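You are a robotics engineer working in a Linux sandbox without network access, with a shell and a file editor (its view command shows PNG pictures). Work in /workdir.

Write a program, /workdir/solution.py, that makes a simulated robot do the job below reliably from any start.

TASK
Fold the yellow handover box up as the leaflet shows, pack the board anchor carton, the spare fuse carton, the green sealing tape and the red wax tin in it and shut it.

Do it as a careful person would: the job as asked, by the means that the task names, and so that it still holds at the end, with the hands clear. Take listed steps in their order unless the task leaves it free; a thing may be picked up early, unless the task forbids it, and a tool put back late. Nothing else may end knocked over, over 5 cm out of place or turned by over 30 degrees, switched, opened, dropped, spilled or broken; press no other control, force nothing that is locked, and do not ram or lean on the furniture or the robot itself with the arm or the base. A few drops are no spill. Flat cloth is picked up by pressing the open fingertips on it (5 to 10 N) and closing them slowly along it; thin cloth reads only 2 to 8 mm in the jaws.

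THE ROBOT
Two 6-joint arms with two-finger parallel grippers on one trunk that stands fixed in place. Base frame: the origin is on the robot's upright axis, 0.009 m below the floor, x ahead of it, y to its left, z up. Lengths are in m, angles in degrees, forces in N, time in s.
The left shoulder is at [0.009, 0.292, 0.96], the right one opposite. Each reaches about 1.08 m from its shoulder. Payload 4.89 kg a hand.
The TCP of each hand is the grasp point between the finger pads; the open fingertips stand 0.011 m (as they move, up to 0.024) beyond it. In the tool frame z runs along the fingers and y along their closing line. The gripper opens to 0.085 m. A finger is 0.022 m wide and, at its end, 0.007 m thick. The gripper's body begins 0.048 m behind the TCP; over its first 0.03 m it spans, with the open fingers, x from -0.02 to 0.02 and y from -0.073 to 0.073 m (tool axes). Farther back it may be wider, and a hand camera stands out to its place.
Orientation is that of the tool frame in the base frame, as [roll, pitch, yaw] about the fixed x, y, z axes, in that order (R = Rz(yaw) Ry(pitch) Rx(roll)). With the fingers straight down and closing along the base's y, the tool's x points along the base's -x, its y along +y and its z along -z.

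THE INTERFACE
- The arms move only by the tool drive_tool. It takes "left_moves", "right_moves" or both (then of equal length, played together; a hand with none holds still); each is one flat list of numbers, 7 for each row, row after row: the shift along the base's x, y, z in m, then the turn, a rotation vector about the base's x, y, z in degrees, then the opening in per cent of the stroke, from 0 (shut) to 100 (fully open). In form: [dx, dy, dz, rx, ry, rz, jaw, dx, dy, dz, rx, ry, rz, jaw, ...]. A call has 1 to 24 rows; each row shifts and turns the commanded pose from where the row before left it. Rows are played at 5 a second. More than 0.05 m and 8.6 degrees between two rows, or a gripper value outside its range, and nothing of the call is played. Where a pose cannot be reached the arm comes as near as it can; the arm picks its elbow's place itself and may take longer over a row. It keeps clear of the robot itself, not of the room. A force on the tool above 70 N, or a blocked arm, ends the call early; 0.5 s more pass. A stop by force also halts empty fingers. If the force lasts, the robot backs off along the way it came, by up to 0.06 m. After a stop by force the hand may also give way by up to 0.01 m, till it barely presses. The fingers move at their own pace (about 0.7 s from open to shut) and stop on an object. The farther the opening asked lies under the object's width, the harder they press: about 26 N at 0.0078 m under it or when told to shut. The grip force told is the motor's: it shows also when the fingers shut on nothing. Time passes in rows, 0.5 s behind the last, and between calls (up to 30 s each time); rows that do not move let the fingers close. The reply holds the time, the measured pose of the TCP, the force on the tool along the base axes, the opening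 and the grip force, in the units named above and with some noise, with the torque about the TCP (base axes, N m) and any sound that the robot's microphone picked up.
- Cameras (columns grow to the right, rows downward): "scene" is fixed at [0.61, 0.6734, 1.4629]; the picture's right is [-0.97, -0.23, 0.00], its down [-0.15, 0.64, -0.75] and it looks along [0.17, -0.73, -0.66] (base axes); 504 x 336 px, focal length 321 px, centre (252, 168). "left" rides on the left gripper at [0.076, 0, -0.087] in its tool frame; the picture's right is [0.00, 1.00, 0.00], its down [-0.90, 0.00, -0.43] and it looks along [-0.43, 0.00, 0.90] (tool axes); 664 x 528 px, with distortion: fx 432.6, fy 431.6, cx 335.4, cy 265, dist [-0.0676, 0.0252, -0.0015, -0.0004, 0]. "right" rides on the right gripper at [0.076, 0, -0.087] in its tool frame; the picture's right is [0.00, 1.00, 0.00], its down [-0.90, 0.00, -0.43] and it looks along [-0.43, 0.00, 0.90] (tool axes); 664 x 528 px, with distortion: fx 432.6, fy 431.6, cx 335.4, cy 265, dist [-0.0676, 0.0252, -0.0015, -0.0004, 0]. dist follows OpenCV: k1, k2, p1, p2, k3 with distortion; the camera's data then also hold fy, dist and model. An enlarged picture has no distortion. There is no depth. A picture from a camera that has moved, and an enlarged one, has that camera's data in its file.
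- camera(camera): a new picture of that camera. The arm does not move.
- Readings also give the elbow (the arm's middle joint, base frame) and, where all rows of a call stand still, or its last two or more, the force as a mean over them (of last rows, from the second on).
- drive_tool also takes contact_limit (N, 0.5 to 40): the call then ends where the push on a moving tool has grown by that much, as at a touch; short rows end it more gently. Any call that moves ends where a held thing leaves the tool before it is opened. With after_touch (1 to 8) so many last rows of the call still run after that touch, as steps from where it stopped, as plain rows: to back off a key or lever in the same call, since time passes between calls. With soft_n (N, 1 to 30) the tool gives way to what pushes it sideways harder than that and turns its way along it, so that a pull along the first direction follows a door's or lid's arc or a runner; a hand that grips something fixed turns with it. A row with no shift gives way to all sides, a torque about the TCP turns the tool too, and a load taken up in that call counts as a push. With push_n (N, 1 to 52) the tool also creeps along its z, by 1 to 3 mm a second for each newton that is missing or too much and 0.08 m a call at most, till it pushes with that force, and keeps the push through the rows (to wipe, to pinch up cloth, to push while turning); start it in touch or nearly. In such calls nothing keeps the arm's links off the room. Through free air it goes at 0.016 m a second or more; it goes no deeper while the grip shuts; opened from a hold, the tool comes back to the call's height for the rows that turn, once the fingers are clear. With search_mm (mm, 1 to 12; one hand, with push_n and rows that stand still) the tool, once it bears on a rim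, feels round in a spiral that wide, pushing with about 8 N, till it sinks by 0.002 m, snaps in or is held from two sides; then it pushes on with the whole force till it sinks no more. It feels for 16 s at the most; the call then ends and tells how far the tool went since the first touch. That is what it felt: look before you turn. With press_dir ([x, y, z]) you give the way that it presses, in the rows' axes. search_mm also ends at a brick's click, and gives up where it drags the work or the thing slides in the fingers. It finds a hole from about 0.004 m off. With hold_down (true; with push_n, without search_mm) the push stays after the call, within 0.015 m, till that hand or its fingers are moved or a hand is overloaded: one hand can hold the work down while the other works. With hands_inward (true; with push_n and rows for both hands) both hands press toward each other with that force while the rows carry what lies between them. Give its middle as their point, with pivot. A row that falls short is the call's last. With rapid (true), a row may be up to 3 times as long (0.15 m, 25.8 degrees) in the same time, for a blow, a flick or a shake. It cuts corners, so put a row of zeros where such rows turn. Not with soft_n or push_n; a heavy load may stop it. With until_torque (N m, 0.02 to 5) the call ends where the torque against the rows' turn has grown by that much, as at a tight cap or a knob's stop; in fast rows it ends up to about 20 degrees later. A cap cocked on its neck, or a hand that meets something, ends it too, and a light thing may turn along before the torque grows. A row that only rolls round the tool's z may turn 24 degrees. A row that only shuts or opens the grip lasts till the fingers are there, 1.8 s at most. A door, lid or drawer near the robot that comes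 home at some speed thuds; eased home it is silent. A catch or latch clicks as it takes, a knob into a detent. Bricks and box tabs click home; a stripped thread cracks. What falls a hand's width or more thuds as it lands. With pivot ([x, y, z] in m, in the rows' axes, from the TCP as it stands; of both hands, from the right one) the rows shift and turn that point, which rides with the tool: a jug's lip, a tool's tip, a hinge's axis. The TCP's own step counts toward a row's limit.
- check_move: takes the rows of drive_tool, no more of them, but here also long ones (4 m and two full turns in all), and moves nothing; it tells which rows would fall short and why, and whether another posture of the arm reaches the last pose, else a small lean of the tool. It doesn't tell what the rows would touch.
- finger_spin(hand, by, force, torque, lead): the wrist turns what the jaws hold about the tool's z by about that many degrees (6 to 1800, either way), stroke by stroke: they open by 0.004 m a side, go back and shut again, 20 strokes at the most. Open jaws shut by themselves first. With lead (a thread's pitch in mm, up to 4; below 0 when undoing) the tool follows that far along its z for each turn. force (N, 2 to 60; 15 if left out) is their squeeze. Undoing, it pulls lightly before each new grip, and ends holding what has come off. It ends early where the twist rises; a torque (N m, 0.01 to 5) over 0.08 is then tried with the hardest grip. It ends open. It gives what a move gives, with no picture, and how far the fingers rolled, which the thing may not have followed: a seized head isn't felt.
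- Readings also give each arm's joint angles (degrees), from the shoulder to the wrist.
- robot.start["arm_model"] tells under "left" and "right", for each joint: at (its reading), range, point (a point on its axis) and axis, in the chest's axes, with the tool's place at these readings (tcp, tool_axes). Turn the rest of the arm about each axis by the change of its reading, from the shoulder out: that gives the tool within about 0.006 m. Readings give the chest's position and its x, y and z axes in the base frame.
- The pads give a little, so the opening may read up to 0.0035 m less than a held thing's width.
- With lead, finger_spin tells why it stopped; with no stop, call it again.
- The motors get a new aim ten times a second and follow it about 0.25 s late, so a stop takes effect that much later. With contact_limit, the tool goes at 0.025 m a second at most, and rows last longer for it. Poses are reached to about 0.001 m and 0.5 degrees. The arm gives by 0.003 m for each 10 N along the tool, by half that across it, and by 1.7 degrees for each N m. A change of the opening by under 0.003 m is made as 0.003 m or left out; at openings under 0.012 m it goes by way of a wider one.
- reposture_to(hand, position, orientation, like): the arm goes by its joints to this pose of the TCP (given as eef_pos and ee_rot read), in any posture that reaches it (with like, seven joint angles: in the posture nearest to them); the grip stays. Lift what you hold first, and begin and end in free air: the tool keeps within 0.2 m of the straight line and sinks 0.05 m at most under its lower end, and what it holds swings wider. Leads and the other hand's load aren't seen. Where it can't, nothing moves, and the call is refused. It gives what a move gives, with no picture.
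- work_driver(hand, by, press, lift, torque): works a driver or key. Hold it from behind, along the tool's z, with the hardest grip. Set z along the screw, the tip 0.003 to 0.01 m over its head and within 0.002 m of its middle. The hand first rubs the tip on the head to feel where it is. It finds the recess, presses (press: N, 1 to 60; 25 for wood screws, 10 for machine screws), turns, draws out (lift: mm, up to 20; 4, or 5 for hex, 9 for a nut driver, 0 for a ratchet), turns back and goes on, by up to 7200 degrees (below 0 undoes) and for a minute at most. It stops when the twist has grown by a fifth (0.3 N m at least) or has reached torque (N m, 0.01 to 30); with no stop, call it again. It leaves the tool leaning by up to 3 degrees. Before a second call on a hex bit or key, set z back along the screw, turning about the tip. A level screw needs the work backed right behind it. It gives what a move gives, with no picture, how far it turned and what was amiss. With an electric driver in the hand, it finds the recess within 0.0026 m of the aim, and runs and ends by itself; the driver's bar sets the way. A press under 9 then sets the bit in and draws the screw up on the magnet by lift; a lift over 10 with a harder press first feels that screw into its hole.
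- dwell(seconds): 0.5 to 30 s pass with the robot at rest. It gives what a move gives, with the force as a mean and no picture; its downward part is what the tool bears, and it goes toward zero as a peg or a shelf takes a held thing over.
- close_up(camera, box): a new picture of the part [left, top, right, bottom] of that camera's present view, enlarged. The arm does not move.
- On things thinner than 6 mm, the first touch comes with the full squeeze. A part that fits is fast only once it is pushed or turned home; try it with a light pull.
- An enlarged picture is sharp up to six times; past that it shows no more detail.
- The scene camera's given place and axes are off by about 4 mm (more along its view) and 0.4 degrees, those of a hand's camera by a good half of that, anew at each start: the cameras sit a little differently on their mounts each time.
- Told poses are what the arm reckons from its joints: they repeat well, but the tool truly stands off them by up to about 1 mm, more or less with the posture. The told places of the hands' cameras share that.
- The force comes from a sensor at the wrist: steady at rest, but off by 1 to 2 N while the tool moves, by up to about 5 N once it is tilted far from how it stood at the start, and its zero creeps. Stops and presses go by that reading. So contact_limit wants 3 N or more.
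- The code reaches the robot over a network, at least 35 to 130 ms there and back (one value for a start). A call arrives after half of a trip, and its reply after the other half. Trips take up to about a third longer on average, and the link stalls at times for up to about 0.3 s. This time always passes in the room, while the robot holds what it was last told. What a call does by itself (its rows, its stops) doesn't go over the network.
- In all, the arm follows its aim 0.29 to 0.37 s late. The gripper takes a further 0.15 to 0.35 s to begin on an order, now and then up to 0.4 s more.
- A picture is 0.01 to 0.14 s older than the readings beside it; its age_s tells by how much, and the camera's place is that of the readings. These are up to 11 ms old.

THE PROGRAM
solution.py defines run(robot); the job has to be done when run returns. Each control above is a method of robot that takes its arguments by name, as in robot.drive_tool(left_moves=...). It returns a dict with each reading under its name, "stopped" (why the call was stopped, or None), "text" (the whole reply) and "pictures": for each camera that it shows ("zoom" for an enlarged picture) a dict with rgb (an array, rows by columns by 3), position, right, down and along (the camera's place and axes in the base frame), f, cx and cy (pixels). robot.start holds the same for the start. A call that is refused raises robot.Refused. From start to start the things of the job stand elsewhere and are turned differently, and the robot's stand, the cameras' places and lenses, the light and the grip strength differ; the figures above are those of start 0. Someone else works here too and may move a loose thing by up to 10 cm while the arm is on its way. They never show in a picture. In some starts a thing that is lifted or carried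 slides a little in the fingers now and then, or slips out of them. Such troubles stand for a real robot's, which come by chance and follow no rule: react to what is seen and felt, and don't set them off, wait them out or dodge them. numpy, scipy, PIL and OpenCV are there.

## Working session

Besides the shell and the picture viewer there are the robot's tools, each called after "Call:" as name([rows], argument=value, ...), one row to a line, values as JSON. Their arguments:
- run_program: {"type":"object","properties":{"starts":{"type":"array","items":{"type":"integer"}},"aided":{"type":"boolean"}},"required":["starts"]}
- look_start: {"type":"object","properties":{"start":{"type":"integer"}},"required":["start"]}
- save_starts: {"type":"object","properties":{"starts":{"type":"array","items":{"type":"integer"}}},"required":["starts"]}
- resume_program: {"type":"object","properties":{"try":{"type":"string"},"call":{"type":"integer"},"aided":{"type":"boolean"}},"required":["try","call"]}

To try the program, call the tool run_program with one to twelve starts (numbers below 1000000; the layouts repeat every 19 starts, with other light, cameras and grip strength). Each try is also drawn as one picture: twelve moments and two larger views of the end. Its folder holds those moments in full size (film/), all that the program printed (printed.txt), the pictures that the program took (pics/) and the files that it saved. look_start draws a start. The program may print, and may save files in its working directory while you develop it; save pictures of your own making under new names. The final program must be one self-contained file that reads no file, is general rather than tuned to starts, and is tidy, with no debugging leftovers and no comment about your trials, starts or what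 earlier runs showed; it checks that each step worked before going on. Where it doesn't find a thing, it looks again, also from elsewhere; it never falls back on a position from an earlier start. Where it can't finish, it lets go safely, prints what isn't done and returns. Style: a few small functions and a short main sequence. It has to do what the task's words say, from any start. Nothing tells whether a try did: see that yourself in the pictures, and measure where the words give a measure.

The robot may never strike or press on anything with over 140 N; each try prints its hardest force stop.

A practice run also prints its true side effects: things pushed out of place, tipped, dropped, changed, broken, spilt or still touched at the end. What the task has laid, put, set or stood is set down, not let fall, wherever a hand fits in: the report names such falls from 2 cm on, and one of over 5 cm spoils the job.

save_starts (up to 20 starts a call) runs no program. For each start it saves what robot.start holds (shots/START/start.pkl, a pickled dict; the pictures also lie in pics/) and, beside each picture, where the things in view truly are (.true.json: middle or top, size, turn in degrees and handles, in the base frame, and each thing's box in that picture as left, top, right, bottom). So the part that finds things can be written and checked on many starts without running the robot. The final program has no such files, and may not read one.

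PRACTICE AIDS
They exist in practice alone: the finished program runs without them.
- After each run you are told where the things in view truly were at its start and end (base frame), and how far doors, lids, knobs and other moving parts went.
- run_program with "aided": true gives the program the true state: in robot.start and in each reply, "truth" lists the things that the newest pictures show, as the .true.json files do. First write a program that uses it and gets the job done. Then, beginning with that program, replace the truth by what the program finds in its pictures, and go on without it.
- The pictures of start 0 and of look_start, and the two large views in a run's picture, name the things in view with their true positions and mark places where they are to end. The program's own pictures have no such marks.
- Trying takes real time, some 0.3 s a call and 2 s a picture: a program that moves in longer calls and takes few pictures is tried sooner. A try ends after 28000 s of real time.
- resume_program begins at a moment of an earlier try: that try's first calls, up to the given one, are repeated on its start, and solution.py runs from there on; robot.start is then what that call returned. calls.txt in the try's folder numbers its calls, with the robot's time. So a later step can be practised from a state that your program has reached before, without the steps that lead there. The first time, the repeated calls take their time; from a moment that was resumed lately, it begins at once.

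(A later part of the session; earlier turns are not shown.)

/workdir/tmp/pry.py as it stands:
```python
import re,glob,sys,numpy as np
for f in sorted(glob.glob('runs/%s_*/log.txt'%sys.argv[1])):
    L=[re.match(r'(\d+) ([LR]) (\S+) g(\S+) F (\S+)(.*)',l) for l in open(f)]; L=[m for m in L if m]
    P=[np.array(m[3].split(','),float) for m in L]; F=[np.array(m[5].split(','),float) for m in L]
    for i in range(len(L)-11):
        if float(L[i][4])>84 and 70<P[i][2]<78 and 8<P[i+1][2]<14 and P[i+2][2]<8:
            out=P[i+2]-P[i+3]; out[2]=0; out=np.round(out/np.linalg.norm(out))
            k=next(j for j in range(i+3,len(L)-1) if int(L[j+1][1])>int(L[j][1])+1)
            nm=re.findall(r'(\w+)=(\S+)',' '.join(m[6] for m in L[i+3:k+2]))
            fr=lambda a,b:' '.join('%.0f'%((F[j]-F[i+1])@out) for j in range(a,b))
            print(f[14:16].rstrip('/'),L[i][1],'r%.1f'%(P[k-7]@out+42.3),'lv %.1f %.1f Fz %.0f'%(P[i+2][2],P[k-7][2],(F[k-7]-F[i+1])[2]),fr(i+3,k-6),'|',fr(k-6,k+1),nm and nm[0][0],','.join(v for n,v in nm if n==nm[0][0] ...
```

Call:
run_program(starts=[3,6,8,9,10,11], aided=true)

```text
start 3: the program ran to its end; ended at 1256 s after 724 calls; force stops 0; side effects: none; picture: runs/047_start3/film.png
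truly, at the start (base frame, m): yellow handover box middle [0.778, 0.196, 0.75], turned 13.0 degrees; board anchor carton middle [0.945, -0.137, 0.771], turned -52.0 degrees; yellow handover box inside top [0.778, 0.198, 0.752], turned 13.0 degrees; spare fuse carton middle [0.815, -0.117, 0.771], turned -46.0 degrees; green sealing tape middle [0.88, -0.193, 0.77], turned -49.0 degrees; red wax tin middle [0.88, -0.061, 0.771], turned -49.0 degrees; yellow handover box left side middle [0.663, 0.169, 0.75], turned to 0.0 degrees (shut 90.0, open 0.0); yellow handover box left back ear middle [0.635, 0.289, 0.75], turned to 0.0 degrees (shut 90.0, open 0.0); yellow handover box left front ear middle [0.691, 0.05, 0.75], turned to -0.0 degrees (shut 90.0, open 0.0); yellow handover box back wall middle [0.75, 0.316, 0.75], turned to -0.0 degrees (shut 90.0, open 0.0); yellow handover box left lid wing middle [0.617, 0.41, 0.75], turned to 0.0 degrees (shut 90.0, open 0.0); yellow handover box front wall middle [0.806, 0.076, 0.75], turned to -0.0 degrees (shut 90.0, open 0.0); yellow handover box wall top middle [0.813, 0.047, 0.75], turned to -0.0 degrees (shut 90.0, open 0.0); yellow handover box lid middle [0.722, 0.431, 0.75], turned to 0.0 degrees (shut 90.0, open 0.0); spares board middle [0.88, -0.127, 0.755], turned -49.0 degrees; yellow handover box inner wall middle [0.82, 0.019, 0.75], turned to -0.0 degrees (shut 90.0, open 0.0)
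truly, at the end (base frame, m): yellow handover box middle [0.722, 0.165, 0.75], turned 10.0 degrees; board anchor carton middle [0.695, 0.131, 0.762], turned 9.0 degrees; yellow handover box lid flap middle [0.735, 0.083, 0.826], turned to 89.3 degrees (shut 90.0, open 0.0); yellow handover box wall top middle [0.737, 0.073, 0.804], turned to 82.4 degrees (shut 90.0, open 0.0); yellow handover box left front ear middle [0.675, 0.063, 0.777], turned to 89.6 degrees (shut 90.0, open 0.0); yellow handover box front wall middle [0.738, 0.07, 0.777], turned to 89.5 degrees (shut 90.0, open 0.0); yellow handover box inner wall middle [0.736, 0.077, 0.778], turned to 96.8 degrees (shut 90.0, open 0.0); yellow handover box left lid wing middle [0.638, 0.154, 0.806], turned to 96.6 degrees (shut 90.0, open 0.0); spares board middle [0.88, -0.127, 0.755], turned -49.0 degrees; yellow handover box lid middle [0.72, 0.176, 0.825], turned to 79.6 degrees (shut 90.0, open 0.0); yellow handover box left side middle [0.631, 0.15, 0.777], turned to 88.9 degrees (shut 90.0, open 0.0); yellow handover box left back ear middle [0.644, 0.247, 0.777], turned to 89.3 degrees (shut 90.0, open 0.0); yellow handover box right lid wing middle [0.804, 0.182, 0.806], turned to 97.6 degrees (shut 90.0, open 0.0); yellow handover box back wall middle [0.705, 0.262, 0.777], turned to 86.4 degrees (shut 90.0, open 0.0); yellow handover box right side middle [0.812, 0.18, 0.777], turned to 88.8 degrees (shut 90.0, open 0.0)
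truly, parts that move: yellow handover box left side turns from 90 (shut) to 0 (open) degrees: 0 at the start, 0 to 160.4 on the way, 88.9 at the end; yellow handover box left back ear turns from 90 (shut) to 0 (open) degrees: 0 at the start, -76.4 to 140.1 on the way, 89.3 at the end; yellow handover box left front ear turns from 90 (shut) to 0 (open) degrees: -0 at the start, -76.4 to 139.7 on the way, 89.6 at the end; yellow handover box back wall turns from 90 (shut) to 0 (open) degrees: -0 at the start, -1 to 89 on the way, 86.4 at the end; yellow handover box left lid wing turns from 90 (shut) to 0 (open) degrees: 0 at the start, -1.7 to 167.6 on the way, 96.6 at the end; yellow handover box front wall turns from 90 (shut) to 0 (open) degrees: -0 at the start, -0 to 90.5 on the way, 89.5 at the end; yellow handover box wall top turns from 90 (shut) to 0 (open) degrees: -0 at the start, -0.2 to 97.8 on the way, 82.4 at the end; yellow handover box lid turns from 90 (shut) to 0 (open) degrees: 0 at the start, -0.1 to 79.7 on the way, 79.6 at the end
FAILED shut_lid Failed('the box does not look as it should')

start 6: the program ran to its end; ended at 1341 s after 730 calls; force stops 0; side effects: none; picture: runs/047_start6/film.png
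truly, at the start (base frame, m): yellow handover box middle [0.728, 0.342, 0.755], turned 6.0 degrees; board anchor carton middle [0.733, -0.05, 0.776], turned 136.0 degrees; yellow handover box inside top [0.728, 0.343, 0.757], turned 6.0 degrees; spare fuse carton middle [0.865, -0.052, 0.776], turned 142.0 degrees; green sealing tape middle [0.79, 0.014, 0.775], turned 139.0 degrees; red wax tin middle [0.808, -0.117, 0.776], turned 139.0 degrees; yellow handover box left side middle [0.611, 0.33, 0.755], turned to 0.0 degrees (shut 90.0, open 0.0); yellow handover box left back ear middle [0.599, 0.452, 0.755], turned to 0.0 degrees (shut 90.0, open 0.0); yellow handover box left front ear middle [0.623, 0.208, 0.755], turned to -0.0 degrees (shut 90.0, open 0.0); yellow handover box back wall middle [0.716, 0.464, 0.755], turned to -0.0 degrees (shut 90.0, open 0.0); yellow handover box front wall middle [0.741, 0.219, 0.755], turned to -0.0 degrees (shut 90.0, open 0.0); yellow handover box wall top middle [0.744, 0.189, 0.755], turned to -0.0 degrees (shut 90.0, open 0.0); yellow handover box inner wall middle [0.747, 0.16, 0.755], turned to -0.0 degrees (shut 90.0, open 0.0); yellow handover box right side middle [0.846, 0.353, 0.755], turned to 0.0 degrees (shut 90.0, open 0.0); yellow handover box left lid wing middle [0.597, 0.574, 0.755], turned to 0.0 degrees (shut 90.0, open 0.0); yellow handover box right back ear middle [0.834, 0.475, 0.755], turned to 0.0 degrees (shut 90.0, open 0.0)
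truly, at the end (base frame, m): yellow handover box middle [0.655, 0.202, 0.755], turned 0.0 degrees; yellow handover box wall top middle [0.656, 0.108, 0.808], turned to 93.6 degrees (shut 90.0, open 0.0); yellow handover box inner wall middle [0.656, 0.112, 0.782], turned to 86.9 degrees (shut 90.0, open 0.0); yellow handover box front wall middle [0.656, 0.105, 0.782], turned to 89.5 degrees (shut 90.0, open 0.0); yellow handover box lid flap middle [0.656, 0.116, 0.78], turned to 84.0 degrees (shut 90.0, open 0.0); yellow handover box lid middle [0.655, 0.209, 0.805], turned to 94.3 degrees (shut 90.0, open 0.0); yellow handover box left front ear middle [0.593, 0.108, 0.782], turned to 89.6 degrees (shut 90.0, open 0.0); yellow handover box left lid wing middle [0.57, 0.206, 0.784], turned to 95.7 degrees (shut 90.0, open 0.0); yellow handover box left side middle [0.564, 0.201, 0.782], turned to 89.6 degrees (shut 90.0, open 0.0); yellow handover box right lid wing middle [0.74, 0.207, 0.784], turned to 94.8 degrees (shut 90.0, open 0.0); yellow handover box right side middle [0.747, 0.202, 0.782], turned to 89.6 degrees (shut 90.0, open 0.0); yellow handover box back wall middle [0.655, 0.3, 0.782], turned to 87.8 degrees (shut 90.0, open 0.0); yellow handover box left back ear middle [0.592, 0.295, 0.782], turned to 89.5 degrees (shut 90.0, open 0.0); spares board middle [0.799, -0.051, 0.76], turned 139.0 degrees
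truly, parts that move: yellow handover box left side turns from 90 (shut) to 0 (open) degrees: 0 at the start, 0 to 160.6 on the way, 89.6 at the end; yellow handover box left back ear turns from 90 (shut) to 0 (open) degrees: 0 at the start, -77.2 to 139.7 on the way, 89.5 at the end; yellow handover box left front ear turns from 90 (shut) to 0 (open) degrees: -0 at the start, -77.3 to 140.5 on the way, 89.6 at the end; yellow handover box back wall turns from 90 (shut) to 0 (open) degrees: -0 at the start, -0.7 to 89.5 on the way, 87.8 at the end; yellow handover box front wall turns from 90 (shut) to 0 (open) degrees: -0 at the start, -0.1 to 90.7 on the way, 89.5 at the end; yellow handover box wall top turns from 90 (shut) to 0 (open) degrees: -0 at the start, -0.2 to 97.7 on the way, 93.6 at the end; yellow handover box inner wall turns from 90 (shut) to 0 (open) degrees: -0 at the start, -4.9 to 109.1 on the way, 86.9 at the end; yellow handover box right side turns from 90 (shut) to 0 (open) degrees: 0 at the start, 0 to 159.2 on the way, 89.6 at the end
DONE

start 8: the program ran to its end; ended at 1243 s after 677 calls; force stops 0; side effects: none; picture: runs/047_start8/film.png
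truly, at the start (base frame, m): yellow handover box middle [0.783, 0.084, 0.755], turned -18.0 degrees; board anchor carton middle [0.732, -0.256, 0.776], turned 96.0 degrees; yellow handover box inside top [0.783, 0.085, 0.756], turned -18.0 degrees; spare fuse carton middle [0.832, -0.341, 0.775], turned 102.0 degrees; green sealing tape middle [0.817, -0.243, 0.775], turned 99.0 degrees; red wax tin middle [0.747, -0.354, 0.775], turned 99.0 degrees; spares board middle [0.782, -0.298, 0.759], turned 99.0 degrees; yellow handover box left front ear middle [0.633, 0.003, 0.755], turned to -0.0 degrees (shut 90.0, open 0.0); yellow handover box left side middle [0.67, 0.12, 0.755], turned to 0.0 degrees (shut 90.0, open 0.0); yellow handover box left back ear middle [0.708, 0.237, 0.755], turned to 0.0 degrees (shut 90.0, open 0.0); yellow handover box front wall middle [0.745, -0.034, 0.755], turned to -0.0 degrees (shut 90.0, open 0.0); yellow handover box wall top middle [0.736, -0.062, 0.755], turned to -0.0 degrees (shut 90.0, open 0.0); yellow handover box inner wall middle [0.727, -0.09, 0.755], turned to -0.0 degrees (shut 90.0, open 0.0); yellow handover box back wall middle [0.821, 0.201, 0.755], turned to -0.0 degrees (shut 90.0, open 0.0); yellow handover box left lid wing middle [0.755, 0.35, 0.755], turned to 0.0 degrees (shut 90.0, open 0.0)
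truly, at the end (base frame, m): yellow handover box middle [0.726, 0.068, 0.755], turned -21.0 degrees; yellow handover box wall top middle [0.692, -0.02, 0.807], turned to 93.8 degrees (shut 90.0, open 0.0); yellow handover box inner wall middle [0.694, -0.017, 0.781], turned to 86.7 degrees (shut 90.0, open 0.0); yellow handover box front wall middle [0.691, -0.023, 0.781], turned to 89.5 degrees (shut 90.0, open 0.0); yellow handover box lid flap middle [0.695, -0.012, 0.779], turned to 84.0 degrees (shut 90.0, open 0.0); yellow handover box lid middle [0.729, 0.074, 0.804], turned to 94.3 degrees (shut 90.0, open 0.0); yellow handover box left front ear middle [0.634, 0.003, 0.781], turned to 89.6 degrees (shut 90.0, open 0.0); yellow handover box left lid wing middle [0.648, 0.102, 0.783], turned to 93.9 degrees (shut 90.0, open 0.0); yellow handover box left side middle [0.641, 0.101, 0.781], turned to 89.7 degrees (shut 90.0, open 0.0); yellow handover box right lid wing middle [0.808, 0.041, 0.783], turned to 93.2 degrees (shut 90.0, open 0.0); yellow handover box right side middle [0.812, 0.035, 0.781], turned to 89.7 degrees (shut 90.0, open 0.0); yellow handover box back wall middle [0.761, 0.159, 0.781], turned to 87.8 degrees (shut 90.0, open 0.0); yellow handover box left back ear middle [0.702, 0.177, 0.781], turned to 89.5 degrees (shut 90.0, open 0.0); spares board middle [0.782, -0.298, 0.759], turned 99.0 degrees
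truly, parts that move: yellow handover box left front ear turns from 90 (shut) to 0 (open) degrees: -0 at the start, -75.8 to 139.5 on the way, 89.6 at the end; yellow handover box left side turns from 90 (shut) to 0 (open) degrees: 0 at the start, 0 to 160.2 on the way, 89.7 at the end; yellow handover box left back ear turns from 90 (shut) to 0 (open) degrees: 0 at the start, -75.8 to 139.7 on the way, 89.5 at the end; yellow handover box front wall turns from 90 (shut) to 0 (open) degrees: -0 at the start, -0 to 90.5 on the way, 89.5 at the end; yellow handover box wall top turns from 90 (shut) to 0 (open) degrees: -0 at the start, -0 to 97.4 on the way, 93.8 at the end; yellow handover box inner wall turns from 90 (shut) to 0 (open) degrees: -0 at the start, -3.5 to 109 on the way, 86.7 at the end; yellow handover box back wall turns from 90 (shut) to 0 (open) degrees: -0 at the start, -0 to 90.1 on the way, 87.8 at the end; yellow handover box left lid wing turns from 90 (shut) to 0 (open) degrees: 0 at the start, 0 to 166.1 on the way, 93.9 at the end
DONE

start 9: the program ran to its end; ended at 1335 s after 757 calls; force stops 0; side effects: none; picture: runs/047_start9/film.png
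truly, at the start (base frame, m): yellow handover box middle [0.735, 0.304, 0.746], turned -16.0 degrees; board anchor carton middle [0.78, -0.023, 0.767], turned 57.0 degrees; yellow handover box inside top [0.735, 0.306, 0.748], turned -16.0 degrees; spare fuse carton middle [0.806, -0.152, 0.767], turned 63.0 degrees; green sealing tape middle [0.855, -0.065, 0.766], turned 60.0 degrees; red wax tin middle [0.731, -0.11, 0.767], turned 60.0 degrees; yellow handover box left front ear middle [0.588, 0.219, 0.746], turned to -0.0 degrees (shut 90.0, open 0.0); yellow handover box left side middle [0.621, 0.337, 0.746], turned to 0.0 degrees (shut 90.0, open 0.0); yellow handover box front wall middle [0.701, 0.186, 0.746], turned to -0.0 degrees (shut 90.0, open 0.0); yellow handover box left back ear middle [0.655, 0.455, 0.746], turned to 0.0 degrees (shut 90.0, open 0.0); yellow handover box wall top middle [0.693, 0.157, 0.746], turned to -0.0 degrees (shut 90.0, open 0.0); yellow handover box inner wall middle [0.684, 0.129, 0.746], turned to 0.0 degrees (shut 90.0, open 0.0); yellow handover box back wall middle [0.769, 0.423, 0.746], turned to -0.0 degrees (shut 90.0, open 0.0); spares board middle [0.793, -0.087, 0.751], turned 60.0 degrees; yellow handover box right front ear middle [0.814, 0.154, 0.746], turned to -0.0 degrees (shut 90.0, open 0.0); yellow handover box right side middle [0.848, 0.272, 0.746], turned to 0.0 degrees (shut 90.0, open 0.0)
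truly, at the end (base frame, m): yellow handover box middle [0.67, 0.161, 0.746], turned -19.0 degrees; yellow handover box wall top middle [0.641, 0.073, 0.799], turned to 93.2 degrees (shut 90.0, open 0.0); yellow handover box inner wall middle [0.642, 0.076, 0.773], turned to 87.3 degrees (shut 90.0, open 0.0); yellow handover box front wall middle [0.639, 0.069, 0.773], turned to 89.5 degrees (shut 90.0, open 0.0); yellow handover box lid flap middle [0.643, 0.08, 0.771], turned to 84.0 degrees (shut 90.0, open 0.0); yellow handover box lid middle [0.673, 0.168, 0.796], turned to 94.3 degrees (shut 90.0, open 0.0); yellow handover box left front ear middle [0.581, 0.092, 0.773], turned to 89.6 degrees (shut 90.0, open 0.0); yellow handover box left lid wing middle [0.59, 0.192, 0.775], turned to 93.8 degrees (shut 90.0, open 0.0); yellow handover box left side middle [0.583, 0.19, 0.773], turned to 89.6 degrees (shut 90.0, open 0.0); yellow handover box right lid wing middle [0.753, 0.138, 0.775], turned to 92.8 degrees (shut 90.0, open 0.0); yellow handover box right side middle [0.757, 0.132, 0.773], turned to 89.6 degrees (shut 90.0, open 0.0); yellow handover box back wall middle [0.701, 0.254, 0.773], turned to 87.8 degrees (shut 90.0, open 0.0); yellow handover box left back ear middle [0.641, 0.27, 0.773], turned to 89.5 degrees (shut 90.0, open 0.0); spares board middle [0.793, -0.087, 0.751], turned 60.0 degrees
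truly, parts that move: yellow handover box left front ear turns from 90 (shut) to 0 (open) degrees: -0 at the start, -77.5 to 140.4 on the way, 89.6 at the end; yellow handover box left side turns from 90 (shut) to 0 (open) degrees: 0 at the start, 0 to 160.7 on the way, 89.6 at the end; yellow handover box front wall turns from 90 (shut) to 0 (open) degrees: -0 at the start, -0.5 to 90.5 on the way, 89.5 at the end; yellow handover box left back ear turns from 90 (shut) to 0 (open) degrees: 0 at the start, -77.5 to 139.4 on the way, 89.5 at the end; yellow handover box wall top turns from 90 (shut) to 0 (open) degrees: -0 at the start, -0.2 to 97.8 on the way, 93.2 at the end; yellow handover box inner wall turns from 90 (shut) to 0 (open) degrees: 0 at the start, -4.9 to 109.6 on the way, 87.3 at the end; yellow handover box back wall turns from 90 (shut) to 0 (open) degrees: -0 at the start, -0.1 to 87.8 on the way, 87.8 at the end; yellow handover box right front ear turns from 90 (shut) to 0 (open) degrees: -0 at the start, -74 to 140.5 on the way, 89.6 at the end
DONE

start 10: the program ran to its end; ended at 1446 s after 807 calls; force stops 0; side effects: none; picture: runs/047_start10/film.png
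truly, at the start (base frame, m): yellow handover box middle [0.832, 0.186, 0.739], turned 10.0 degrees; board anchor carton middle [0.796, -0.177, 0.76], turned -179.0 degrees; yellow handover box inside top [0.832, 0.187, 0.74], turned 10.0 degrees; spare fuse carton middle [0.889, -0.084, 0.759], turned -173.0 degrees; green sealing tape middle [0.79, -0.092, 0.759], turned -176.0 degrees; red wax tin middle [0.896, -0.17, 0.759], turned -176.0 degrees; yellow handover box left back ear middle [0.694, 0.285, 0.739], turned to 0.0 degrees (shut 90.0, open 0.0); yellow handover box left side middle [0.716, 0.165, 0.739], turned to 0.0 degrees (shut 90.0, open 0.0); yellow handover box left lid wing middle [0.683, 0.408, 0.739], turned to 0.0 degrees (shut 90.0, open 0.0); yellow handover box back wall middle [0.81, 0.307, 0.739], turned to -0.0 degrees (shut 90.0, open 0.0); yellow handover box left front ear middle [0.738, 0.044, 0.739], turned to -0.0 degrees (shut 90.0, open 0.0); yellow handover box lid middle [0.79, 0.423, 0.739], turned to -0.0 degrees (shut 90.0, open 0.0); yellow handover box front wall middle [0.854, 0.064, 0.739], turned to -0.0 degrees (shut 90.0, open 0.0); spares board middle [0.843, -0.131, 0.743], turned -176.0 degrees; yellow handover box wall top middle [0.86, 0.035, 0.739], turned to -0.0 degrees (shut 90.0, open 0.0); yellow handover box right back ear middle [0.927, 0.327, 0.739], turned to 0.0 degrees (shut 90.0, open 0.0)
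truly, at the end (base frame, m): yellow handover box middle [0.785, 0.093, 0.739], turned 4.0 degrees; yellow handover box wall top middle [0.791, 0.0, 0.791], turned to 93.7 degrees (shut 90.0, open 0.0); yellow handover box inner wall middle [0.79, 0.003, 0.765], turned to 86.7 degrees (shut 90.0, open 0.0); yellow handover box front wall middle [0.791, -0.003, 0.765], turned to 89.5 degrees (shut 90.0, open 0.0); yellow handover box lid flap middle [0.79, 0.008, 0.763], turned to 84.0 degrees (shut 90.0, open 0.0); yellow handover box lid middle [0.784, 0.1, 0.788], turned to 94.3 degrees (shut 90.0, open 0.0); yellow handover box left front ear middle [0.728, -0.004, 0.765], turned to 89.6 degrees (shut 90.0, open 0.0); yellow handover box left lid wing middle [0.7, 0.092, 0.767], turned to 96.0 degrees (shut 90.0, open 0.0); yellow handover box left side middle [0.693, 0.088, 0.765], turned to 89.6 degrees (shut 90.0, open 0.0); yellow handover box right lid wing middle [0.869, 0.103, 0.767], turned to 95.9 degrees (shut 90.0, open 0.0); yellow handover box right side middle [0.876, 0.099, 0.765], turned to 89.6 degrees (shut 90.0, open 0.0); spares board middle [0.843, -0.131, 0.743], turned -176.0 degrees; yellow handover box back wall middle [0.778, 0.191, 0.765], turned to 87.8 degrees (shut 90.0, open 0.0); yellow handover box left back ear middle [0.716, 0.183, 0.765], turned to 89.5 degrees (shut 90.0, open 0.0); box leaflet middle [1.174, 0.157, 0.87], turned -114.0 degrees
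truly, parts that move: yellow handover box left back ear turns from 90 (shut) to 0 (open) degrees: 0 at the start, -77 to 140.3 on the way, 89.5 at the end; yellow handover box left side turns from 90 (shut) to 0 (open) degrees: 0 at the start, -0.1 to 160.6 on the way, 89.6 at the end; yellow handover box left lid wing turns from 90 (shut) to 0 (open) degrees: 0 at the start, -4.7 to 167.1 on the way, 96 at the end; yellow handover box back wall turns from 90 (shut) to 0 (open) degrees: -0 at the start, -0.6 to 89 on the way, 87.8 at the end; yellow handover box left front ear turns from 90 (shut) to 0 (open) degrees: -0 at the start, -77.1 to 140 on the way, 89.6 at the end; yellow handover box lid turns from 90 (shut) to 0 (open) degrees: -0 at the start, -0 to 94.3 on the way, 94.3 at the end; yellow handover box front wall turns from 90 (shut) to 0 (open) degrees: -0 at the start, -0.7 to 90.9 on the way, 89.5 at the end; yellow handover box wall top turns from 90 (shut) to 0 (open) degrees: -0 at the start, -0.1 to 98.1 on the way, 93.7 at the end
DONE

start 11: the program ran to its end; ended at 1332 s after 714 calls; force stops 0; side effects: none; picture: runs/047_start11/film.png
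truly, at the start (base frame, m): yellow handover box middle [0.766, 0.308, 0.748], turned 20.0 degrees; board anchor carton middle [0.851, -0.175, 0.769], turned -120.0 degrees; yellow handover box inside top [0.766, 0.309, 0.749], turned 20.0 degrees; spare fuse carton middle [0.821, -0.046, 0.768], turned -114.0 degrees; green sealing tape middle [0.775, -0.135, 0.768], turned -117.0 degrees; red wax tin middle [0.897, -0.086, 0.768], turned -117.0 degrees; yellow handover box left side middle [0.655, 0.267, 0.748], turned to 0.0 degrees (shut 90.0, open 0.0); yellow handover box left back ear middle [0.613, 0.382, 0.748], turned to 0.0 degrees (shut 90.0, open 0.0); yellow handover box left front ear middle [0.698, 0.152, 0.748], turned to -0.0 degrees (shut 90.0, open 0.0); spares board middle [0.836, -0.11, 0.752], turned -117.0 degrees; yellow handover box left lid wing middle [0.58, 0.5, 0.748], turned to 0.0 degrees (shut 90.0, open 0.0); yellow handover box back wall middle [0.723, 0.423, 0.748], turned to -0.0 degrees (shut 90.0, open 0.0); yellow handover box front wall middle [0.809, 0.192, 0.748], turned to -0.0 degrees (shut 90.0, open 0.0); yellow handover box wall top middle [0.819, 0.164, 0.748], turned to -0.0 degrees (shut 90.0, open 0.0); yellow handover box inner wall middle [0.83, 0.137, 0.748], turned to -0.0 degrees (shut 90.0, open 0.0); yellow handover box lid middle [0.682, 0.534, 0.748], turned to 0.0 degrees (shut 90.0, open 0.0)
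truly, at the end (base frame, m): yellow handover box middle [0.697, 0.183, 0.748], turned 15.0 degrees; yellow handover box wall top middle [0.721, 0.093, 0.8], turned to 93.4 degrees (shut 90.0, open 0.0); yellow handover box inner wall middle [0.72, 0.096, 0.774], turned to 87.1 degrees (shut 90.0, open 0.0); yellow handover box front wall middle [0.722, 0.09, 0.774], turned to 89.5 degrees (shut 90.0, open 0.0); yellow handover box lid flap middle [0.719, 0.1, 0.772], turned to 84.2 degrees (shut 90.0, open 0.0); yellow handover box lid middle [0.695, 0.19, 0.797], turned to 94.2 degrees (shut 90.0, open 0.0); yellow handover box left front ear middle [0.66, 0.077, 0.774], turned to 89.6 degrees (shut 90.0, open 0.0); yellow handover box left lid wing middle [0.614, 0.166, 0.776], turned to 96.4 degrees (shut 90.0, open 0.0); yellow handover box left side middle [0.608, 0.16, 0.774], turned to 89.6 degrees (shut 90.0, open 0.0); yellow handover box right lid wing middle [0.778, 0.209, 0.776], turned to 97.3 degrees (shut 90.0, open 0.0); yellow handover box right side middle [0.786, 0.207, 0.774], turned to 89.6 degrees (shut 90.0, open 0.0); yellow handover box back wall middle [0.672, 0.278, 0.774], turned to 87.9 degrees (shut 90.0, open 0.0); yellow handover box left back ear middle [0.613, 0.258, 0.774], turned to 89.5 degrees (shut 90.0, open 0.0); spares board middle [0.836, -0.11, 0.752], turned -117.0 degrees; box leaflet middle [1.104, 0.227, 0.879], turned -99.0 degrees
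truly, parts that move: yellow handover box left side turns from 90 (shut) to 0 (open) degrees: 0 at the start, 0 to 160.5 on the way, 89.6 at the end; yellow handover box left back ear turns from 90 (shut) to 0 (open) degrees: 0 at the start, -76.8 to 140.8 on the way, 89.5 at the end; yellow handover box left front ear turns from 90 (shut) to 0 (open) degrees: -0 at the start, -76.9 to 140.6 on the way, 89.6 at the end; yellow handover box left lid wing turns from 90 (shut) to 0 (open) degrees: 0 at the start, -0.5 to 166.9 on the way, 96.4 at the end; yellow handover box back wall turns from 90 (shut) to 0 (open) degrees: -0 at the start, -0.6 to 90.5 on the way, 87.9 at the end; yellow handover box front wall turns from 90 (shut) to 0 (open) degrees: -0 at the start, -0.6 to 90.6 on the way, 89.5 at the end; yellow handover box wall top turns from 90 (shut) to 0 (open) degrees: -0 at the start, -0.2 to 98.5 on the way, 93.4 at the end; yellow handover box inner wall turns from 90 (shut) to 0 (open) degrees: -0 at the start, -5.3 to 109.6 on the way, 87.1 at the end
DONE
```

```bash
cd /workdir && ./sec 047/3 shut_lid 170; tail -30 runs/047_start3/log.txt | head -0; ./sec 047/6 shut_lid 130 | tail -26; python3 tmp/pry.py 047
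```

```text
663 L -220.5,200.1,299.7 g85.1 F 0.4,0.8,0.2 | -1.4,0.6,-0.1 y0.8  
665 R -69.4,-206.1,229.4 g85.1 F 1.0,0.6,0.0 | -1.4,0.6,-0.1 y0.8  
669 FIT 0.97 722.0,165.6,749.0 9.3 err 0.8,-0.6,0.1 y-0.7 fw=90/90 wt=88/82 iw=92/97 bw=33/34 l=38/37 lf=45/50 rs=89/89 rlw=97/98 rbe=81/84 rfe=90/90 ls=89/89 llw=97/97 l
671 R 0.0,-90.6,72.9 g0.0 F 1.0,1.4,0.0 | -0.9,0.6,-0.1 y0.8  
672 R -0.1,-91.3,57.4 g0.0 F 2.3,0.5,0.4 | -0.9,0.6,-0.1 y0.8  
673 R 0.1,-92.0,56.6 g0.0 F 0.7,-0.2,7.9 | -0.9,0.6,-0.1 y0.8  
674 R 0.7,-92.3,55.9 g0.0 F -2.8,0.4,16.6 | -0.9,0.6,-0.1 y0.8  
675 R 0.7,-92.3,55.8 g0.0 F -1.6,0.7,24.3 | -0.9,0.6,-0.1 y0.8  
676 R 0.8,-92.3,55.9 g0.0 F 1.5,2.3,25.8 | -0.9,0.6,-0.1 y0.8  
677 R 0.7,-92.3,55.9 g0.0 F 1.4,2.7,25.9 | -0.9,0.6,-0.1 y0.8  
679 L -170.1,335.9,299.5 g85.1 F 0.3,-0.8,0.3 | -0.8,0.6,-0.1 y0.7  
681 L -0.3,264.8,122.7 g52.8 F -0.3,-1.4,1.7 | -0.9,0.6,-0.1 y0.8  
682 L 0.1,204.7,52.9 g52.8 F 0.4,-1.2,1.2 | -0.6,0.5,-0.1 y0.7  
683 L 0.9,91.4,69.1 g52.8 F 0.8,-0.3,2.0 | -0.6,0.5,-0.1 y0.7 bw=79 lbe=89 l=56 rbe=89 
684 L 0.8,82.6,67.2 g53.2 F -0.3,1.8,3.3 | -0.6,0.5,-0.1 y0.7 bw=86 l=52 
685 R 0.6,-162.7,76.4 g0.0 F 1.2,1.8,-0.4 | -0.8,-0.4,-0.1 y0.7 l=52 
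687 R 0.2,-111.1,165.0 g0.0 F 2.9,1.1,-1.8 | -0.9,-1.2,-0.1 y0.4 bw=85 l=53 
688 L 1.3,77.9,60.7 g50.0 F 1.1,0.4,1.5 | -0.9,-2.7,-0.1 y0.5 bw=87 lbe=89 l=67 rbe=89 
689 R 0.3,-93.6,128.9 g0.0 F 3.3,2.0,-0.4 | -0.8,-2.5,-0.1 y0.7  
690 R -0.1,-78.1,109.3 g0.0 F 3.5,-1.1,0.0 | -1.3,-1.4,-0.1 y0.7 bw=85 l=70 lf=87 
691 R 0.1,-86.7,68.6 g0.0 F 3.2,-1.5,2.9 | -1.1,-0.1,-0.1 y0.7 bw=86 l=80 lf=90 
692 L 0.9,76.7,58.0 g49.7 F -2.3,4.0,7.1 | -1.1,-0.1,-0.1 y0.7  
693 R 0.0,-135.6,101.7 g0.0 F 3.0,2.6,-1.0 | -0.5,-0.8,-0.1 y0.7  
694 L 1.5,71.3,62.7 g47.6 F 0.9,1.0,2.5 | -0.2,-0.9,-0.1 y0.7 rlw=98 !! row 3 (left hand): the held thing left the tool
695 L 1.7,70.7,61.1 g49.7 F -0.9,-5.1,26.0 | -0.1,-0.5,-0.1 y0.7  
696 wait llw=97 
697 L 0.1,79.7,66.3 g46.5 F 0.2,0.1,-0.3 | -0.1,-0.5,-0.1 y0.7  !! row 3 (left hand): the held thing left the tool
698 L 0.4,195.8,148.5 g46.5 F 0.7,-0.6,0.0 | -0.1,-0.5,-0.1 y0.7  
700 L -220.1,199.9,300.1 g84.7 F 0.8,0.7,-0.1 | -0.5,-0.8,-0.1 y0.7  
702 R -70.0,-206.6,229.8 g84.7 F 0.2,1.1,0.0 | -0.6,-0.2,-0.1 y0.7  
706 FIT 0.98 722.5,164.6,749.0 9.3 err 1.0,-0.9,0.1 y-0.7 fw=90/90 wt=90/82 iw=90/97 bw=88/86 l=79/80 lf=90/89 rs=90/89 rlw=90/98 rbe=90/89 rfe=90/90 ls=90/89 llw=90/97 l
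708 L -220.1,199.9,300.1 g84.7 F 0.6,0.6,-0.2 | -0.6,-0.2,-0.1 y0.7  
710 R -69.3,-207.4,228.9 g84.7 F -0.3,1.1,-0.5 | -0.6,-0.2,-0.1 y0.7  
714 FIT 0.43 722.6,164.8,749.0 9.2 err 1.1,-0.7,0.1 y-0.8 fw=90/90 wt=88/82 iw=92/97 bw=20/86 l=55/80 lf=62/89 rs=89/89 rlw=97/98 rbe=81/89 rfe=90/90 ls=89/89 llw=97/97 l
714 FIT 0.41 722.6,164.8,749.0 9.2 err 1.1,-0.7,0.1 y-0.8 fw=90/90 wt=88/82 iw=92/97 bw=18/86 l=55/80 lf=71/89 rs=89/89 rlw=97/98 rbe=81/89 rfe=90/90 ls=89/89 llw=97/97 l
714 FIT 0.43 722.6,164.8,749.0 9.2 err 1.1,-0.6,0.1 y-0.8 fw=90/90 wt=88/82 iw=92/97 bw=41/86 l=25/80 lf=20/89 rs=89/89 rlw=97/98 rbe=81/89 rfe=90/90 ls=89/89 llw=97/97 l
714 FIT 0.42 722.7,164.8,749.0 9.2 err 1.1,-0.7,0.1 y-0.8 fw=90/90 wt=88/82 iw=92/97 bw=18/86 l=58/80 lf=59/89 rs=89/89 rlw=97/98 rbe=81/89 rfe=90/90 ls=89/89 llw=97/97 l
714 FIT 0.61 722.5,164.7,749.0 9.3 err 0.9,-0.8,0.1 y-0.7 fw=90/90 wt=88/82 iw=92/97 bw=87/86 l=-13/80 lf=95/89 rs=89/89 rlw=97/98 rbe=81/89 rfe=90/90 ls=89/89 llw=97/97 
714 FIT 0.45 722.6,164.8,749.0 9.2 err 1.1,-0.7,0.1 y-0.8 fw=90/90 wt=88/82 iw=92/97 bw=35/86 l=55/80 lf=51/89 rs=89/89 rlw=97/98 rbe=81/89 rfe=90/90 ls=89/89 llw=97/97 l
714 FIT 0.43 722.6,164.8,749.0 9.2 err 1.1,-0.7,0.1 y-0.8 fw=90/90 wt=88/82 iw=92/97 bw=20/86 l=55/80 lf=63/89 rs=89/89 rlw=97/98 rbe=81/89 rfe=90/90 ls=89/89 llw=97/97 l
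714 FIT 0.38 722.7,164.9,749.0 9.2 err 1.1,-0.6,0.1 y-0.8 fw=90/90 wt=88/82 iw=92/97 bw=16/86 l=41/80 lf=45/89 rs=89/89 rlw=97/98 rbe=81/89 rfe=90/90 ls=89/89 llw=97/97 l
714 FIT 0.40 722.6,164.8,749.0 9.3 err 1.0,-0.7,0.1 y-0.7 fw=90/90 wt=88/82 iw=92/97 bw=73/86 l=-19/80 lf=41/89 rs=89/89 rlw=97/98 rbe=81/89 rfe=90/90 ls=89/89 llw=97/97 
714 FIT 0.43 722.6,164.8,749.0 9.2 err 1.1,-0.7,0.1 y-0.8 fw=90/90 wt=88/82 iw=92/97 bw=35/86 l=34/80 lf=13/89 rs=89/89 rlw=97/98 rbe=81/89 rfe=90/90 ls=89/89 llw=97/97 l
714 FIT 0.70 722.5,164.7,749.0 9.3 err 1.0,-0.8,0.1 y-0.7 fw=90/90 wt=88/82 iw=92/97 bw=89/86 l=14/80 lf=45/89 rs=89/89 rlw=97/98 rbe=81/89 rfe=90/90 ls=89/89 llw=97/97 l
714 FIT 0.46 722.6,164.8,749.0 9.2 err 1.0,-0.7,0.1 y-0.8 fw=90/90 wt=88/82 iw=92/97 bw=46/86 l=54/80 lf=44/89 rs=89/89 rlw=97/98 rbe=81/89 rfe=90/90 ls=89/89 llw=97/97 l
714 FIT 0.43 722.6,164.8,749.0 9.2 err 1.1,-0.7,0.1 y-0.8 fw=90/90 wt=88/82 iw=92/97 bw=21/86 l=54/80 lf=66/89 rs=89/89 rlw=97/98 rbe=81/89 rfe=90/90 ls=89/89 llw=97/97 l
714 FIT 0.43 722.6,164.8,749.0 9.2 err 1.1,-0.7,0.1 y-0.8 fw=90/90 wt=88/82 iw=92/97 bw=20/86 l=55/80 lf=62/89 rs=89/89 rlw=97/98 rbe=81/89 rfe=90/90 ls=89/89 llw=97/97 l
716 L -220.6,260.3,359.7 g84.7 F 0.8,0.4,-0.3 | -0.6,-0.2,-0.1 y0.7  
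718 R -130.7,-267.2,289.1 g84.7 F 0.1,0.5,-0.4 | -0.6,-0.2,-0.1 y0.7  
722 FIT 0.52 723.1,163.9,749.0 9.1 err 1.4,-1.6,0.1 y-0.9 fw=90/90 wt=88/82 iw=92/97 bw=67/86 l=1/80 lf=10/89 rs=89/89 rlw=97/98 rbe=81/89 rfe=90/90 ls=89/89 llw=97/97 lb
722 FIT 0.38 723.1,164.1,749.0 9.1 err 1.4,-1.5,0.1 y-0.9 fw=90/90 wt=88/82 iw=92/97 bw=32/86 l=34/80 lf=32/89 rs=89/89 rlw=97/98 rbe=81/89 rfe=90/90 ls=89/89 llw=97/97 l
722 FIT 0.42 723.1,164.0,749.0 9.1 err 1.4,-1.6,0.1 y-0.9 fw=90/90 wt=88/82 iw=92/97 bw=67/86 l=-11/80 lf=44/89 rs=89/89 rlw=97/98 rbe=81/89 rfe=90/90 ls=89/89 llw=97/97 
722 FIT 0.54 723.1,163.9,749.0 9.1 err 1.4,-1.7,0.1 y-0.9 fw=90/90 wt=88/82 iw=92/97 bw=67/86 l=1/80 lf=10/89 rs=89/89 rlw=97/98 rbe=81/89 rfe=90/90 ls=89/89 llw=97/97 lb
722 FIT 0.64 723.0,164.1,749.0 9.0 err 1.4,-1.5,0.1 y-1.0 fw=90/90 wt=88/82 iw=92/97 bw=68/86 l=19/80 lf=45/89 rs=89/89 rlw=97/98 rbe=81/89 rfe=90/90 ls=89/89 llw=97/97 l
722 FIT 0.55 723.1,163.9,749.0 9.1 err 1.4,-1.6,0.1 y-0.9 fw=90/90 wt=88/82 iw=92/97 bw=67/86 l=1/80 lf=38/89 rs=89/89 rlw=97/98 rbe=81/89 rfe=90/90 ls=89/89 llw=97/97 lb
722 FIT 0.53 723.1,163.9,749.0 9.1 err 1.4,-1.6,0.1 y-0.9 fw=90/90 wt=88/82 iw=92/97 bw=67/86 l=1/80 lf=37/89 rs=89/89 rlw=97/98 rbe=81/89 rfe=90/90 ls=89/89 llw=97/97 lb
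722 FIT 0.34 723.1,164.2,749.0 9.1 err 1.4,-1.4,0.1 y-0.9 fw=90/90 wt=88/82 iw=92/97 bw=8/86 l=38/80 lf=45/89 rs=89/89 rlw=97/98 rbe=81/89 rfe=90/90 ls=89/89 llw=97/97 lb
722 FIT 0.42 723.0,164.1,749.0 9.2 err 1.4,-1.4,0.1 y-0.8 fw=90/90 wt=88/82 iw=92/97 bw=83/86 l=-35/80 lf=43/89 rs=89/89 rlw=97/98 rbe=81/89 rfe=90/90 ls=89/89 llw=97/97 
722 FIT 0.51 723.1,164.0,749.0 9.0 err 1.4,-1.5,0.1 y-1.0 fw=90/90 wt=88/82 iw=92/97 bw=68/86 l=0/80 lf=9/89 rs=89/89 rlw=97/98 rbe=81/89 rfe=90/90 ls=89/89 llw=97/97 lbe
722 FIT 0.68 723.0,164.0,749.0 9.1 err 1.3,-1.5,0.1 y-0.9 fw=90/90 wt=88/82 iw=92/97 bw=74/86 l=34/80 lf=45/89 rs=89/89 rlw=97/98 rbe=81/89 rfe=90/90 ls=89/89 llw=97/97 l
722 FIT 0.63 723.0,164.0,749.0 9.1 err 1.3,-1.5,0.1 y-0.9 fw=90/90 wt=88/82 iw=92/97 bw=70/86 l=44/80 lf=45/89 rs=89/89 rlw=97/98 rbe=81/89 rfe=90/90 ls=89/89 llw=97/97 l
722 FIT 0.54 723.1,163.9,749.0 9.1 err 1.4,-1.6,0.1 y-0.9 fw=90/90 wt=88/82 iw=92/97 bw=67/86 l=1/80 lf=71/89 rs=89/89 rlw=97/98 rbe=81/89 rfe=90/90 ls=89/89 llw=97/97 lb
722 FIT 0.52 723.1,163.9,749.0 9.1 err 1.4,-1.6,0.1 y-0.9 fw=90/90 wt=88/82 iw=92/97 bw=67/86 l=1/80 lf=10/89 rs=89/89 rlw=97/98 rbe=81/89 rfe=90/90 ls=89/89 llw=97/97 lb
FAILED shut_lid Failed('the box does not look as it should')
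696 L 1.0,103.7,48.1 g52.8 F 0.7,2.0,2.9 | -1.0,1.8,0.2 y-0.4  
697 L 0.0,82.0,65.7 g53.3 F 0.9,4.0,0.4 | -1.0,1.4,1.6 y-0.4 t1 bw=88 l=78 lf=91 
698 R 0.3,-161.8,77.1 g0.0 F -1.5,-1.5,1.9 | -1.0,-5.2,0.2 y-0.4 bw=81 l=58 
700 R -0.1,-110.9,165.0 g0.0 F -1.8,-2.1,2.7 | -1.0,-5.2,0.2 y-0.1 lf=55 
701 L 0.1,77.0,60.3 g49.9 F 0.6,1.7,2.6 | -0.3,-6.0,0.2 y-0.1 bw=85 l=69 
702 R 0.1,-94.0,128.7 g0.0 F -1.9,-2.1,2.9 | -0.7,-5.9,0.2 y-0.4  
703 R 0.7,-78.0,108.9 g0.0 F -2.3,-6.3,4.8 | -0.3,-2.2,0.2 y-0.4 l=70 lf=91 
704 R 0.4,-86.1,67.1 g0.0 F -2.0,-6.1,3.9 | -0.3,-0.9,0.2 y-0.4 bw=87 l=82 lf=94 
705 L 0.2,76.2,55.4 g49.9 F -0.6,5.5,3.3 | -0.3,0.1,0.2 y-0.4 lf=92 
706 R 0.1,-101.8,78.2 g0.0 F -2.2,-1.8,2.9 | -0.3,-1.9,0.2 y-0.4  !! row 3 (left hand): the held thing left the tool
707 R -0.4,-134.9,102.1 g0.0 F -2.0,-1.9,2.5 | -0.3,-1.9,0.2 y-0.4  
708 L 0.5,75.1,52.1 g48.1 F -0.4,1.1,5.1 | -0.3,-1.9,0.2 y-0.4 bw=88 l=92 lf=88 rbe=90 
710 L 0.6,194.5,149.0 g48.1 F -0.5,-0.3,1.1 | -0.3,-1.9,0.2 y-0.4  
712 L -206.8,199.4,299.0 g85.3 F -0.4,0.2,0.1 | -0.2,-1.7,0.2 y-0.4 rs=89 
714 R -69.5,-207.6,228.9 g85.3 F -0.8,-1.4,1.2 | -0.2,-2.1,0.2 y-0.4  
718 FIT 0.98 655.3,202.5,753.7 -0.4 err -0.2,0.0,-0.2 y-0.4 fw=90/90 wt=90/81 iw=90/98 bw=89/88 l=91/93 lf=90/87 rs=90/89 rlw=90/9
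720 R -0.3,-85.2,75.0 g0.0 F -0.3,-0.3,1.0 | 0.2,-0.0,0.2 y0.4  
721 R -0.3,-85.4,58.3 g0.0 F -0.1,-0.3,0.8 | 0.2,-0.0,0.2 y0.4  
722 R 0.2,-83.8,54.3 g0.0 F -0.2,1.0,5.6 | 0.2,-0.4,0.2 y0.4 l=93 lf=87 
723 R 0.1,-83.2,51.0 g0.0 F -3.1,-0.3,17.0 | 0.2,-1.0,0.2 y0.4 iw=94 l=94 lf=84 wt=86 
724 R 0.0,-83.0,50.1 g0.0 F -2.1,-1.3,28.2 | 0.2,-1.0,0.2 y0.4 iw=87 wt=93 
725 R 0.0,-83.0,50.0 g0.0 F -2.1,-1.4,30.5 | 0.2,-1.0,0.2 y0.4  
726 R 0.0,-83.0,50.0 g0.0 F -1.5,-1.2,29.0 | 0.2,-1.0,0.2 y0.4  
728 R -0.3,-83.1,54.3 g0.0 F 0.0,-0.6,0.7 | 0.2,-1.0,0.2 y0.4  
729 R -12.4,-83.4,162.7 g0.0 F -0.3,-0.0,0.8 | 0.2,-1.0,0.2 y0.4  
== checkpoint shut_lid 730 t=1341
10 105 r143.8 lv 5.0 4.9 Fz 2 3 4 13 | 11 12 11 12 10 10 8 rs 5,16,25,32,40,46,22
10 125 r144.7 lv 2.4 2.1 Fz 2 3 11 | 14 10 12 14 12 10 7 ls 3,14,22,30,40,49,23
10 226 r207.2 lv 3.6 2.9 Fz 4 2 8 | 13 12 11 11 6 0 -0 fw 1,2,5,-0
10 241 r204.1 lv 3.8 3.4 Fz 3 2 4 12 | 15 9 6 4 4 4 3 iw 2,7,9,11,-0
10 389 r376.6 lv 4.2 3.8 Fz 6 4 9 | 13 12 11 8 6 5 3 l 5,16,26,35,43,51
10 440 r130.7 lv 5.2 4.8 Fz 1 6 14 | 15 14 11 11 11 0 1 rlw 7,18,25,32,13
10 455 r127.6 lv 4.5 5.0 Fz 2 3 2 9 | 13 10 9 10 8 8 7 rlw 15,20,29,36,42,48,55,28
10 475 r132.2 lv 2.5 1.3 Fz -1 10 | 12 11 14 13 13 10 10 llw -1,-5,2,13,20,29,38,47,23
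10 493 r376.5 lv 5.0 4.8 Fz 3 4 11 | 16 16 12 10 11 9 7 lf 6,18,27,34,42,49,24
11 87 r144.6 lv 4.3 4.9 Fz 5 3 9 | 13 10 12 12 11 10 8 rs 5,16,24,32,39,46,22
11 106 r144.2 lv 4.9 4.5 Fz 7 5 12 | 15 10 11 13 11 12 9 ls 4,14,22,30,38,45,21
11 207 r205.3 lv 4.0 3.5 Fz 5 2 4 10 | 10 10 10 10 6 0 -0 fw 1,3,4,-0
11 223 r202.0 lv 3.7 3.8 Fz 4 2 2 5 12 | 12 9 4 4 3 3 2 iw 2,6,9,11,-0
11 353 r377.9 lv 3.9 4.1 Fz 4 5 10 | 14 11 10 8 6 3 3 l 5,16,25,35,43,51
11 404 r131.0 lv 5.0 4.8 Fz 4 4 13 | 15 13 12 11 12 9 9 rlw 6,16,24,32,39,46,22
11 423 r132.9 lv 2.7 2.1 Fz -1 10 | 14 10 12 11 12 11 9 llw 4,16,24,31,40,48,23
11 441 r377.5 lv 5.3 4.8 Fz 4 3 11 | 15 15 11 11 9 9 8 lf 6,17,26,34,42,50,24
3 87 r143.5 lv 4.4 4.5 Fz 3 4 4 12 | 11 12 11 12 11 10 1 rs 5,16,24,31,38,17
3 103 r139.0 lv 5.1 5.1 Fz 3 3 3 6 12 | 15 10 6 8 7 6 5 rs 18,24,33,40,46,52,59,30
3 124 r145.7 lv 5.2 5.1 Fz 0 8 | 15 11 12 13 11 10 1 ls 3,14,23,32,40,16
3 138 r139.7 lv 5.8 5.5 Fz 2 1 0 7 | 16 10 7 7 7 8 6 ls 14,20,31,37,44,50,57,29
3 240 r204.9 lv 3.4 3.5 Fz 5 3 5 12 | 12 12 12 11 7 -0 0 iw 2,10,15,-1
3 256 r202.8 lv 3.7 3.0 Fz 4 3 4 6 15 | 14 10 4 5 5 3 3 iw 2,6,10,12,-0
3 367 r377.7 lv 4.0 3.9 Fz 7 5 12 | 13 12 11 8 6 5 3 l 5,15,26,35,43,51
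3 418 r130.7 lv 4.8 4.8 Fz 3 4 10 | 14 12 13 11 12 10 9 rlw 6,16,24,31,39,45,21
3 437 r133.1 lv 3.0 2.3 Fz 1 8 | 13 10 13 13 11 10 8 llw -2,4,15,23,31,41,50,24
3 455 r378.0 lv 4.9 4.8 Fz 2 6 14 | 15 15 10 11 11 9 6 lf 6,19,27,34,43,51,25
6 87 r143.5 lv 4.8 4.7 Fz 2 4 6 12 | 12 10 13 9 10 10 9 rs 6,16,24,30,39,45,21
6 107 r144.9 lv 2.4 2.0 Fz 1 5 12 | 14 11 11 13 12 10 7 ls 5,15,24,32,40,49,24
6 208 r206.1 lv 3.8 3.3 Fz 6 4 11 | 15 14 12 10 6 0 0 iw 3,11,15,-1
6 223 r203.4 lv 3.9 3.3 Fz 5 3 2 9 | 16 10 4 4 4 3 2 iw 2,6,8,11,-0
6 351 r376.7 lv 4.4 3.9 Fz 3 3 8 | 13 12 10 8 5 4 3 l 5,16,24,34,43,51
6 417 r125.8 lv 4.6 4.8 Fz 3 4 3 6 13 | 14 9 9 8 8 8 7 rlw 16,23,31,37,43,49,56,29
6 438 r133.3 lv 2.6 2.1 Fz -1 10 | 13 10 12 11 11 10 9 llw 5,16,24,32,41,49,24
6 456 r376.5 lv 4.7 5.2 Fz 3 3 8 | 14 14 12 10 10 8 8 lf 6,17,25,33,41,49,23
8 87 r142.8 lv 4.2 4.7 Fz 1 2 6 14 | 14 11 13 12 10 10 10 rs 5,16,24,31,39,46,22
8 107 r145.9 lv 5.4 5.2 Fz 1 10 | 14 11 13 12 11 11 1 ls 4,15,24,32,41,17
8 121 r139.0 lv 5.4 6.2 Fz 4 0 1 5 14 | 16 10 6 6 8 6 6 ls 18,17,23,33,39,46,52,59,30
8 224 r205.5 lv 4.1 3.9 Fz 7 4 8 | 17 14 11 10 6 0 -0 iw 3,11,15,-1
8 239 r201.9 lv 4.4 3.8 Fz 5 3 3 7 | 18 10 4 3 5 3 3 iw 2,5,8,11,-0
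8 351 r376.8 lv 4.0 3.8 Fz 5 3 7 | 10 9 10 7 6 4 4 l 5,15,26,35,43,51
8 402 r130.9 lv 5.1 5.0 Fz 0 6 13 | 14 12 12 9 10 10 8 rlw 1,7,17,24,31,38,46,22
8 421 r133.5 lv 4.9 4.6 Fz 7 14 | 16 10 12 12 11 10 1 llw 4,15,22,30,37,15
8 435 r126.8 lv 5.1 4.8 Fz 6 4 5 12 | 17 10 10 10 8 7 6 llw 21,29,36,41,49,55,28
8 455 r377.2 lv 5.3 5.1 Fz 2 3 9 | 12 12 12 12 10 8 7 lf 6,19,26,34,42,50,25
9 105 r143.2 lv 4.7 4.9 Fz 3 4 4 12 | 13 12 12 11 11 10 10 rs 6,16,24,31,39,46,22
9 125 r145.7 lv 3.1 2.2 Fz 0 7 | 15 11 13 13 12 10 9 ls 4,15,24,33,41,50,24
9 226 r206.5 lv 5.1 4.5 Fz 3 5 12 | 19 18 12 11 7 1 1 iw 3,9,15,-1
9 241 r203.6 lv 5.2 5.0 Fz 2 0 3 9 | 16 10 5 4 4 3 3 iw 2,6,9,12,-0
9 368 r376.5 lv 4.4 3.9 Fz 4 3 6 13 | 11 9 10 8 5 4 4 l 5,14,25,34,43,51
9 420 r131.1 lv 4.6 5.0 Fz 2 3 13 | 13 12 12 0 1 1 1 rlw 6,17,4
9 435 r128.6 lv 4.8 4.9 Fz 2 3 5 13 | 14 12 12 11 10 10 9 rlw 11,20,28,34,42,49,24
9 455 r133.4 lv 5.1 4.6 Fz 10 14 | 16 12 13 1 0 0 0 llw 3,14,0
9 469 r130.0 lv 5.3 5.1 Fz 8 4 9 | 16 12 12 11 11 10 11 llw 4,13,21,29,36,44,20
9 488 r378.1 lv 4.8 4.9 Fz 1 6 12 | 15 14 14 10 9 8 7 lf 6,18,26,35,42,50,24
```

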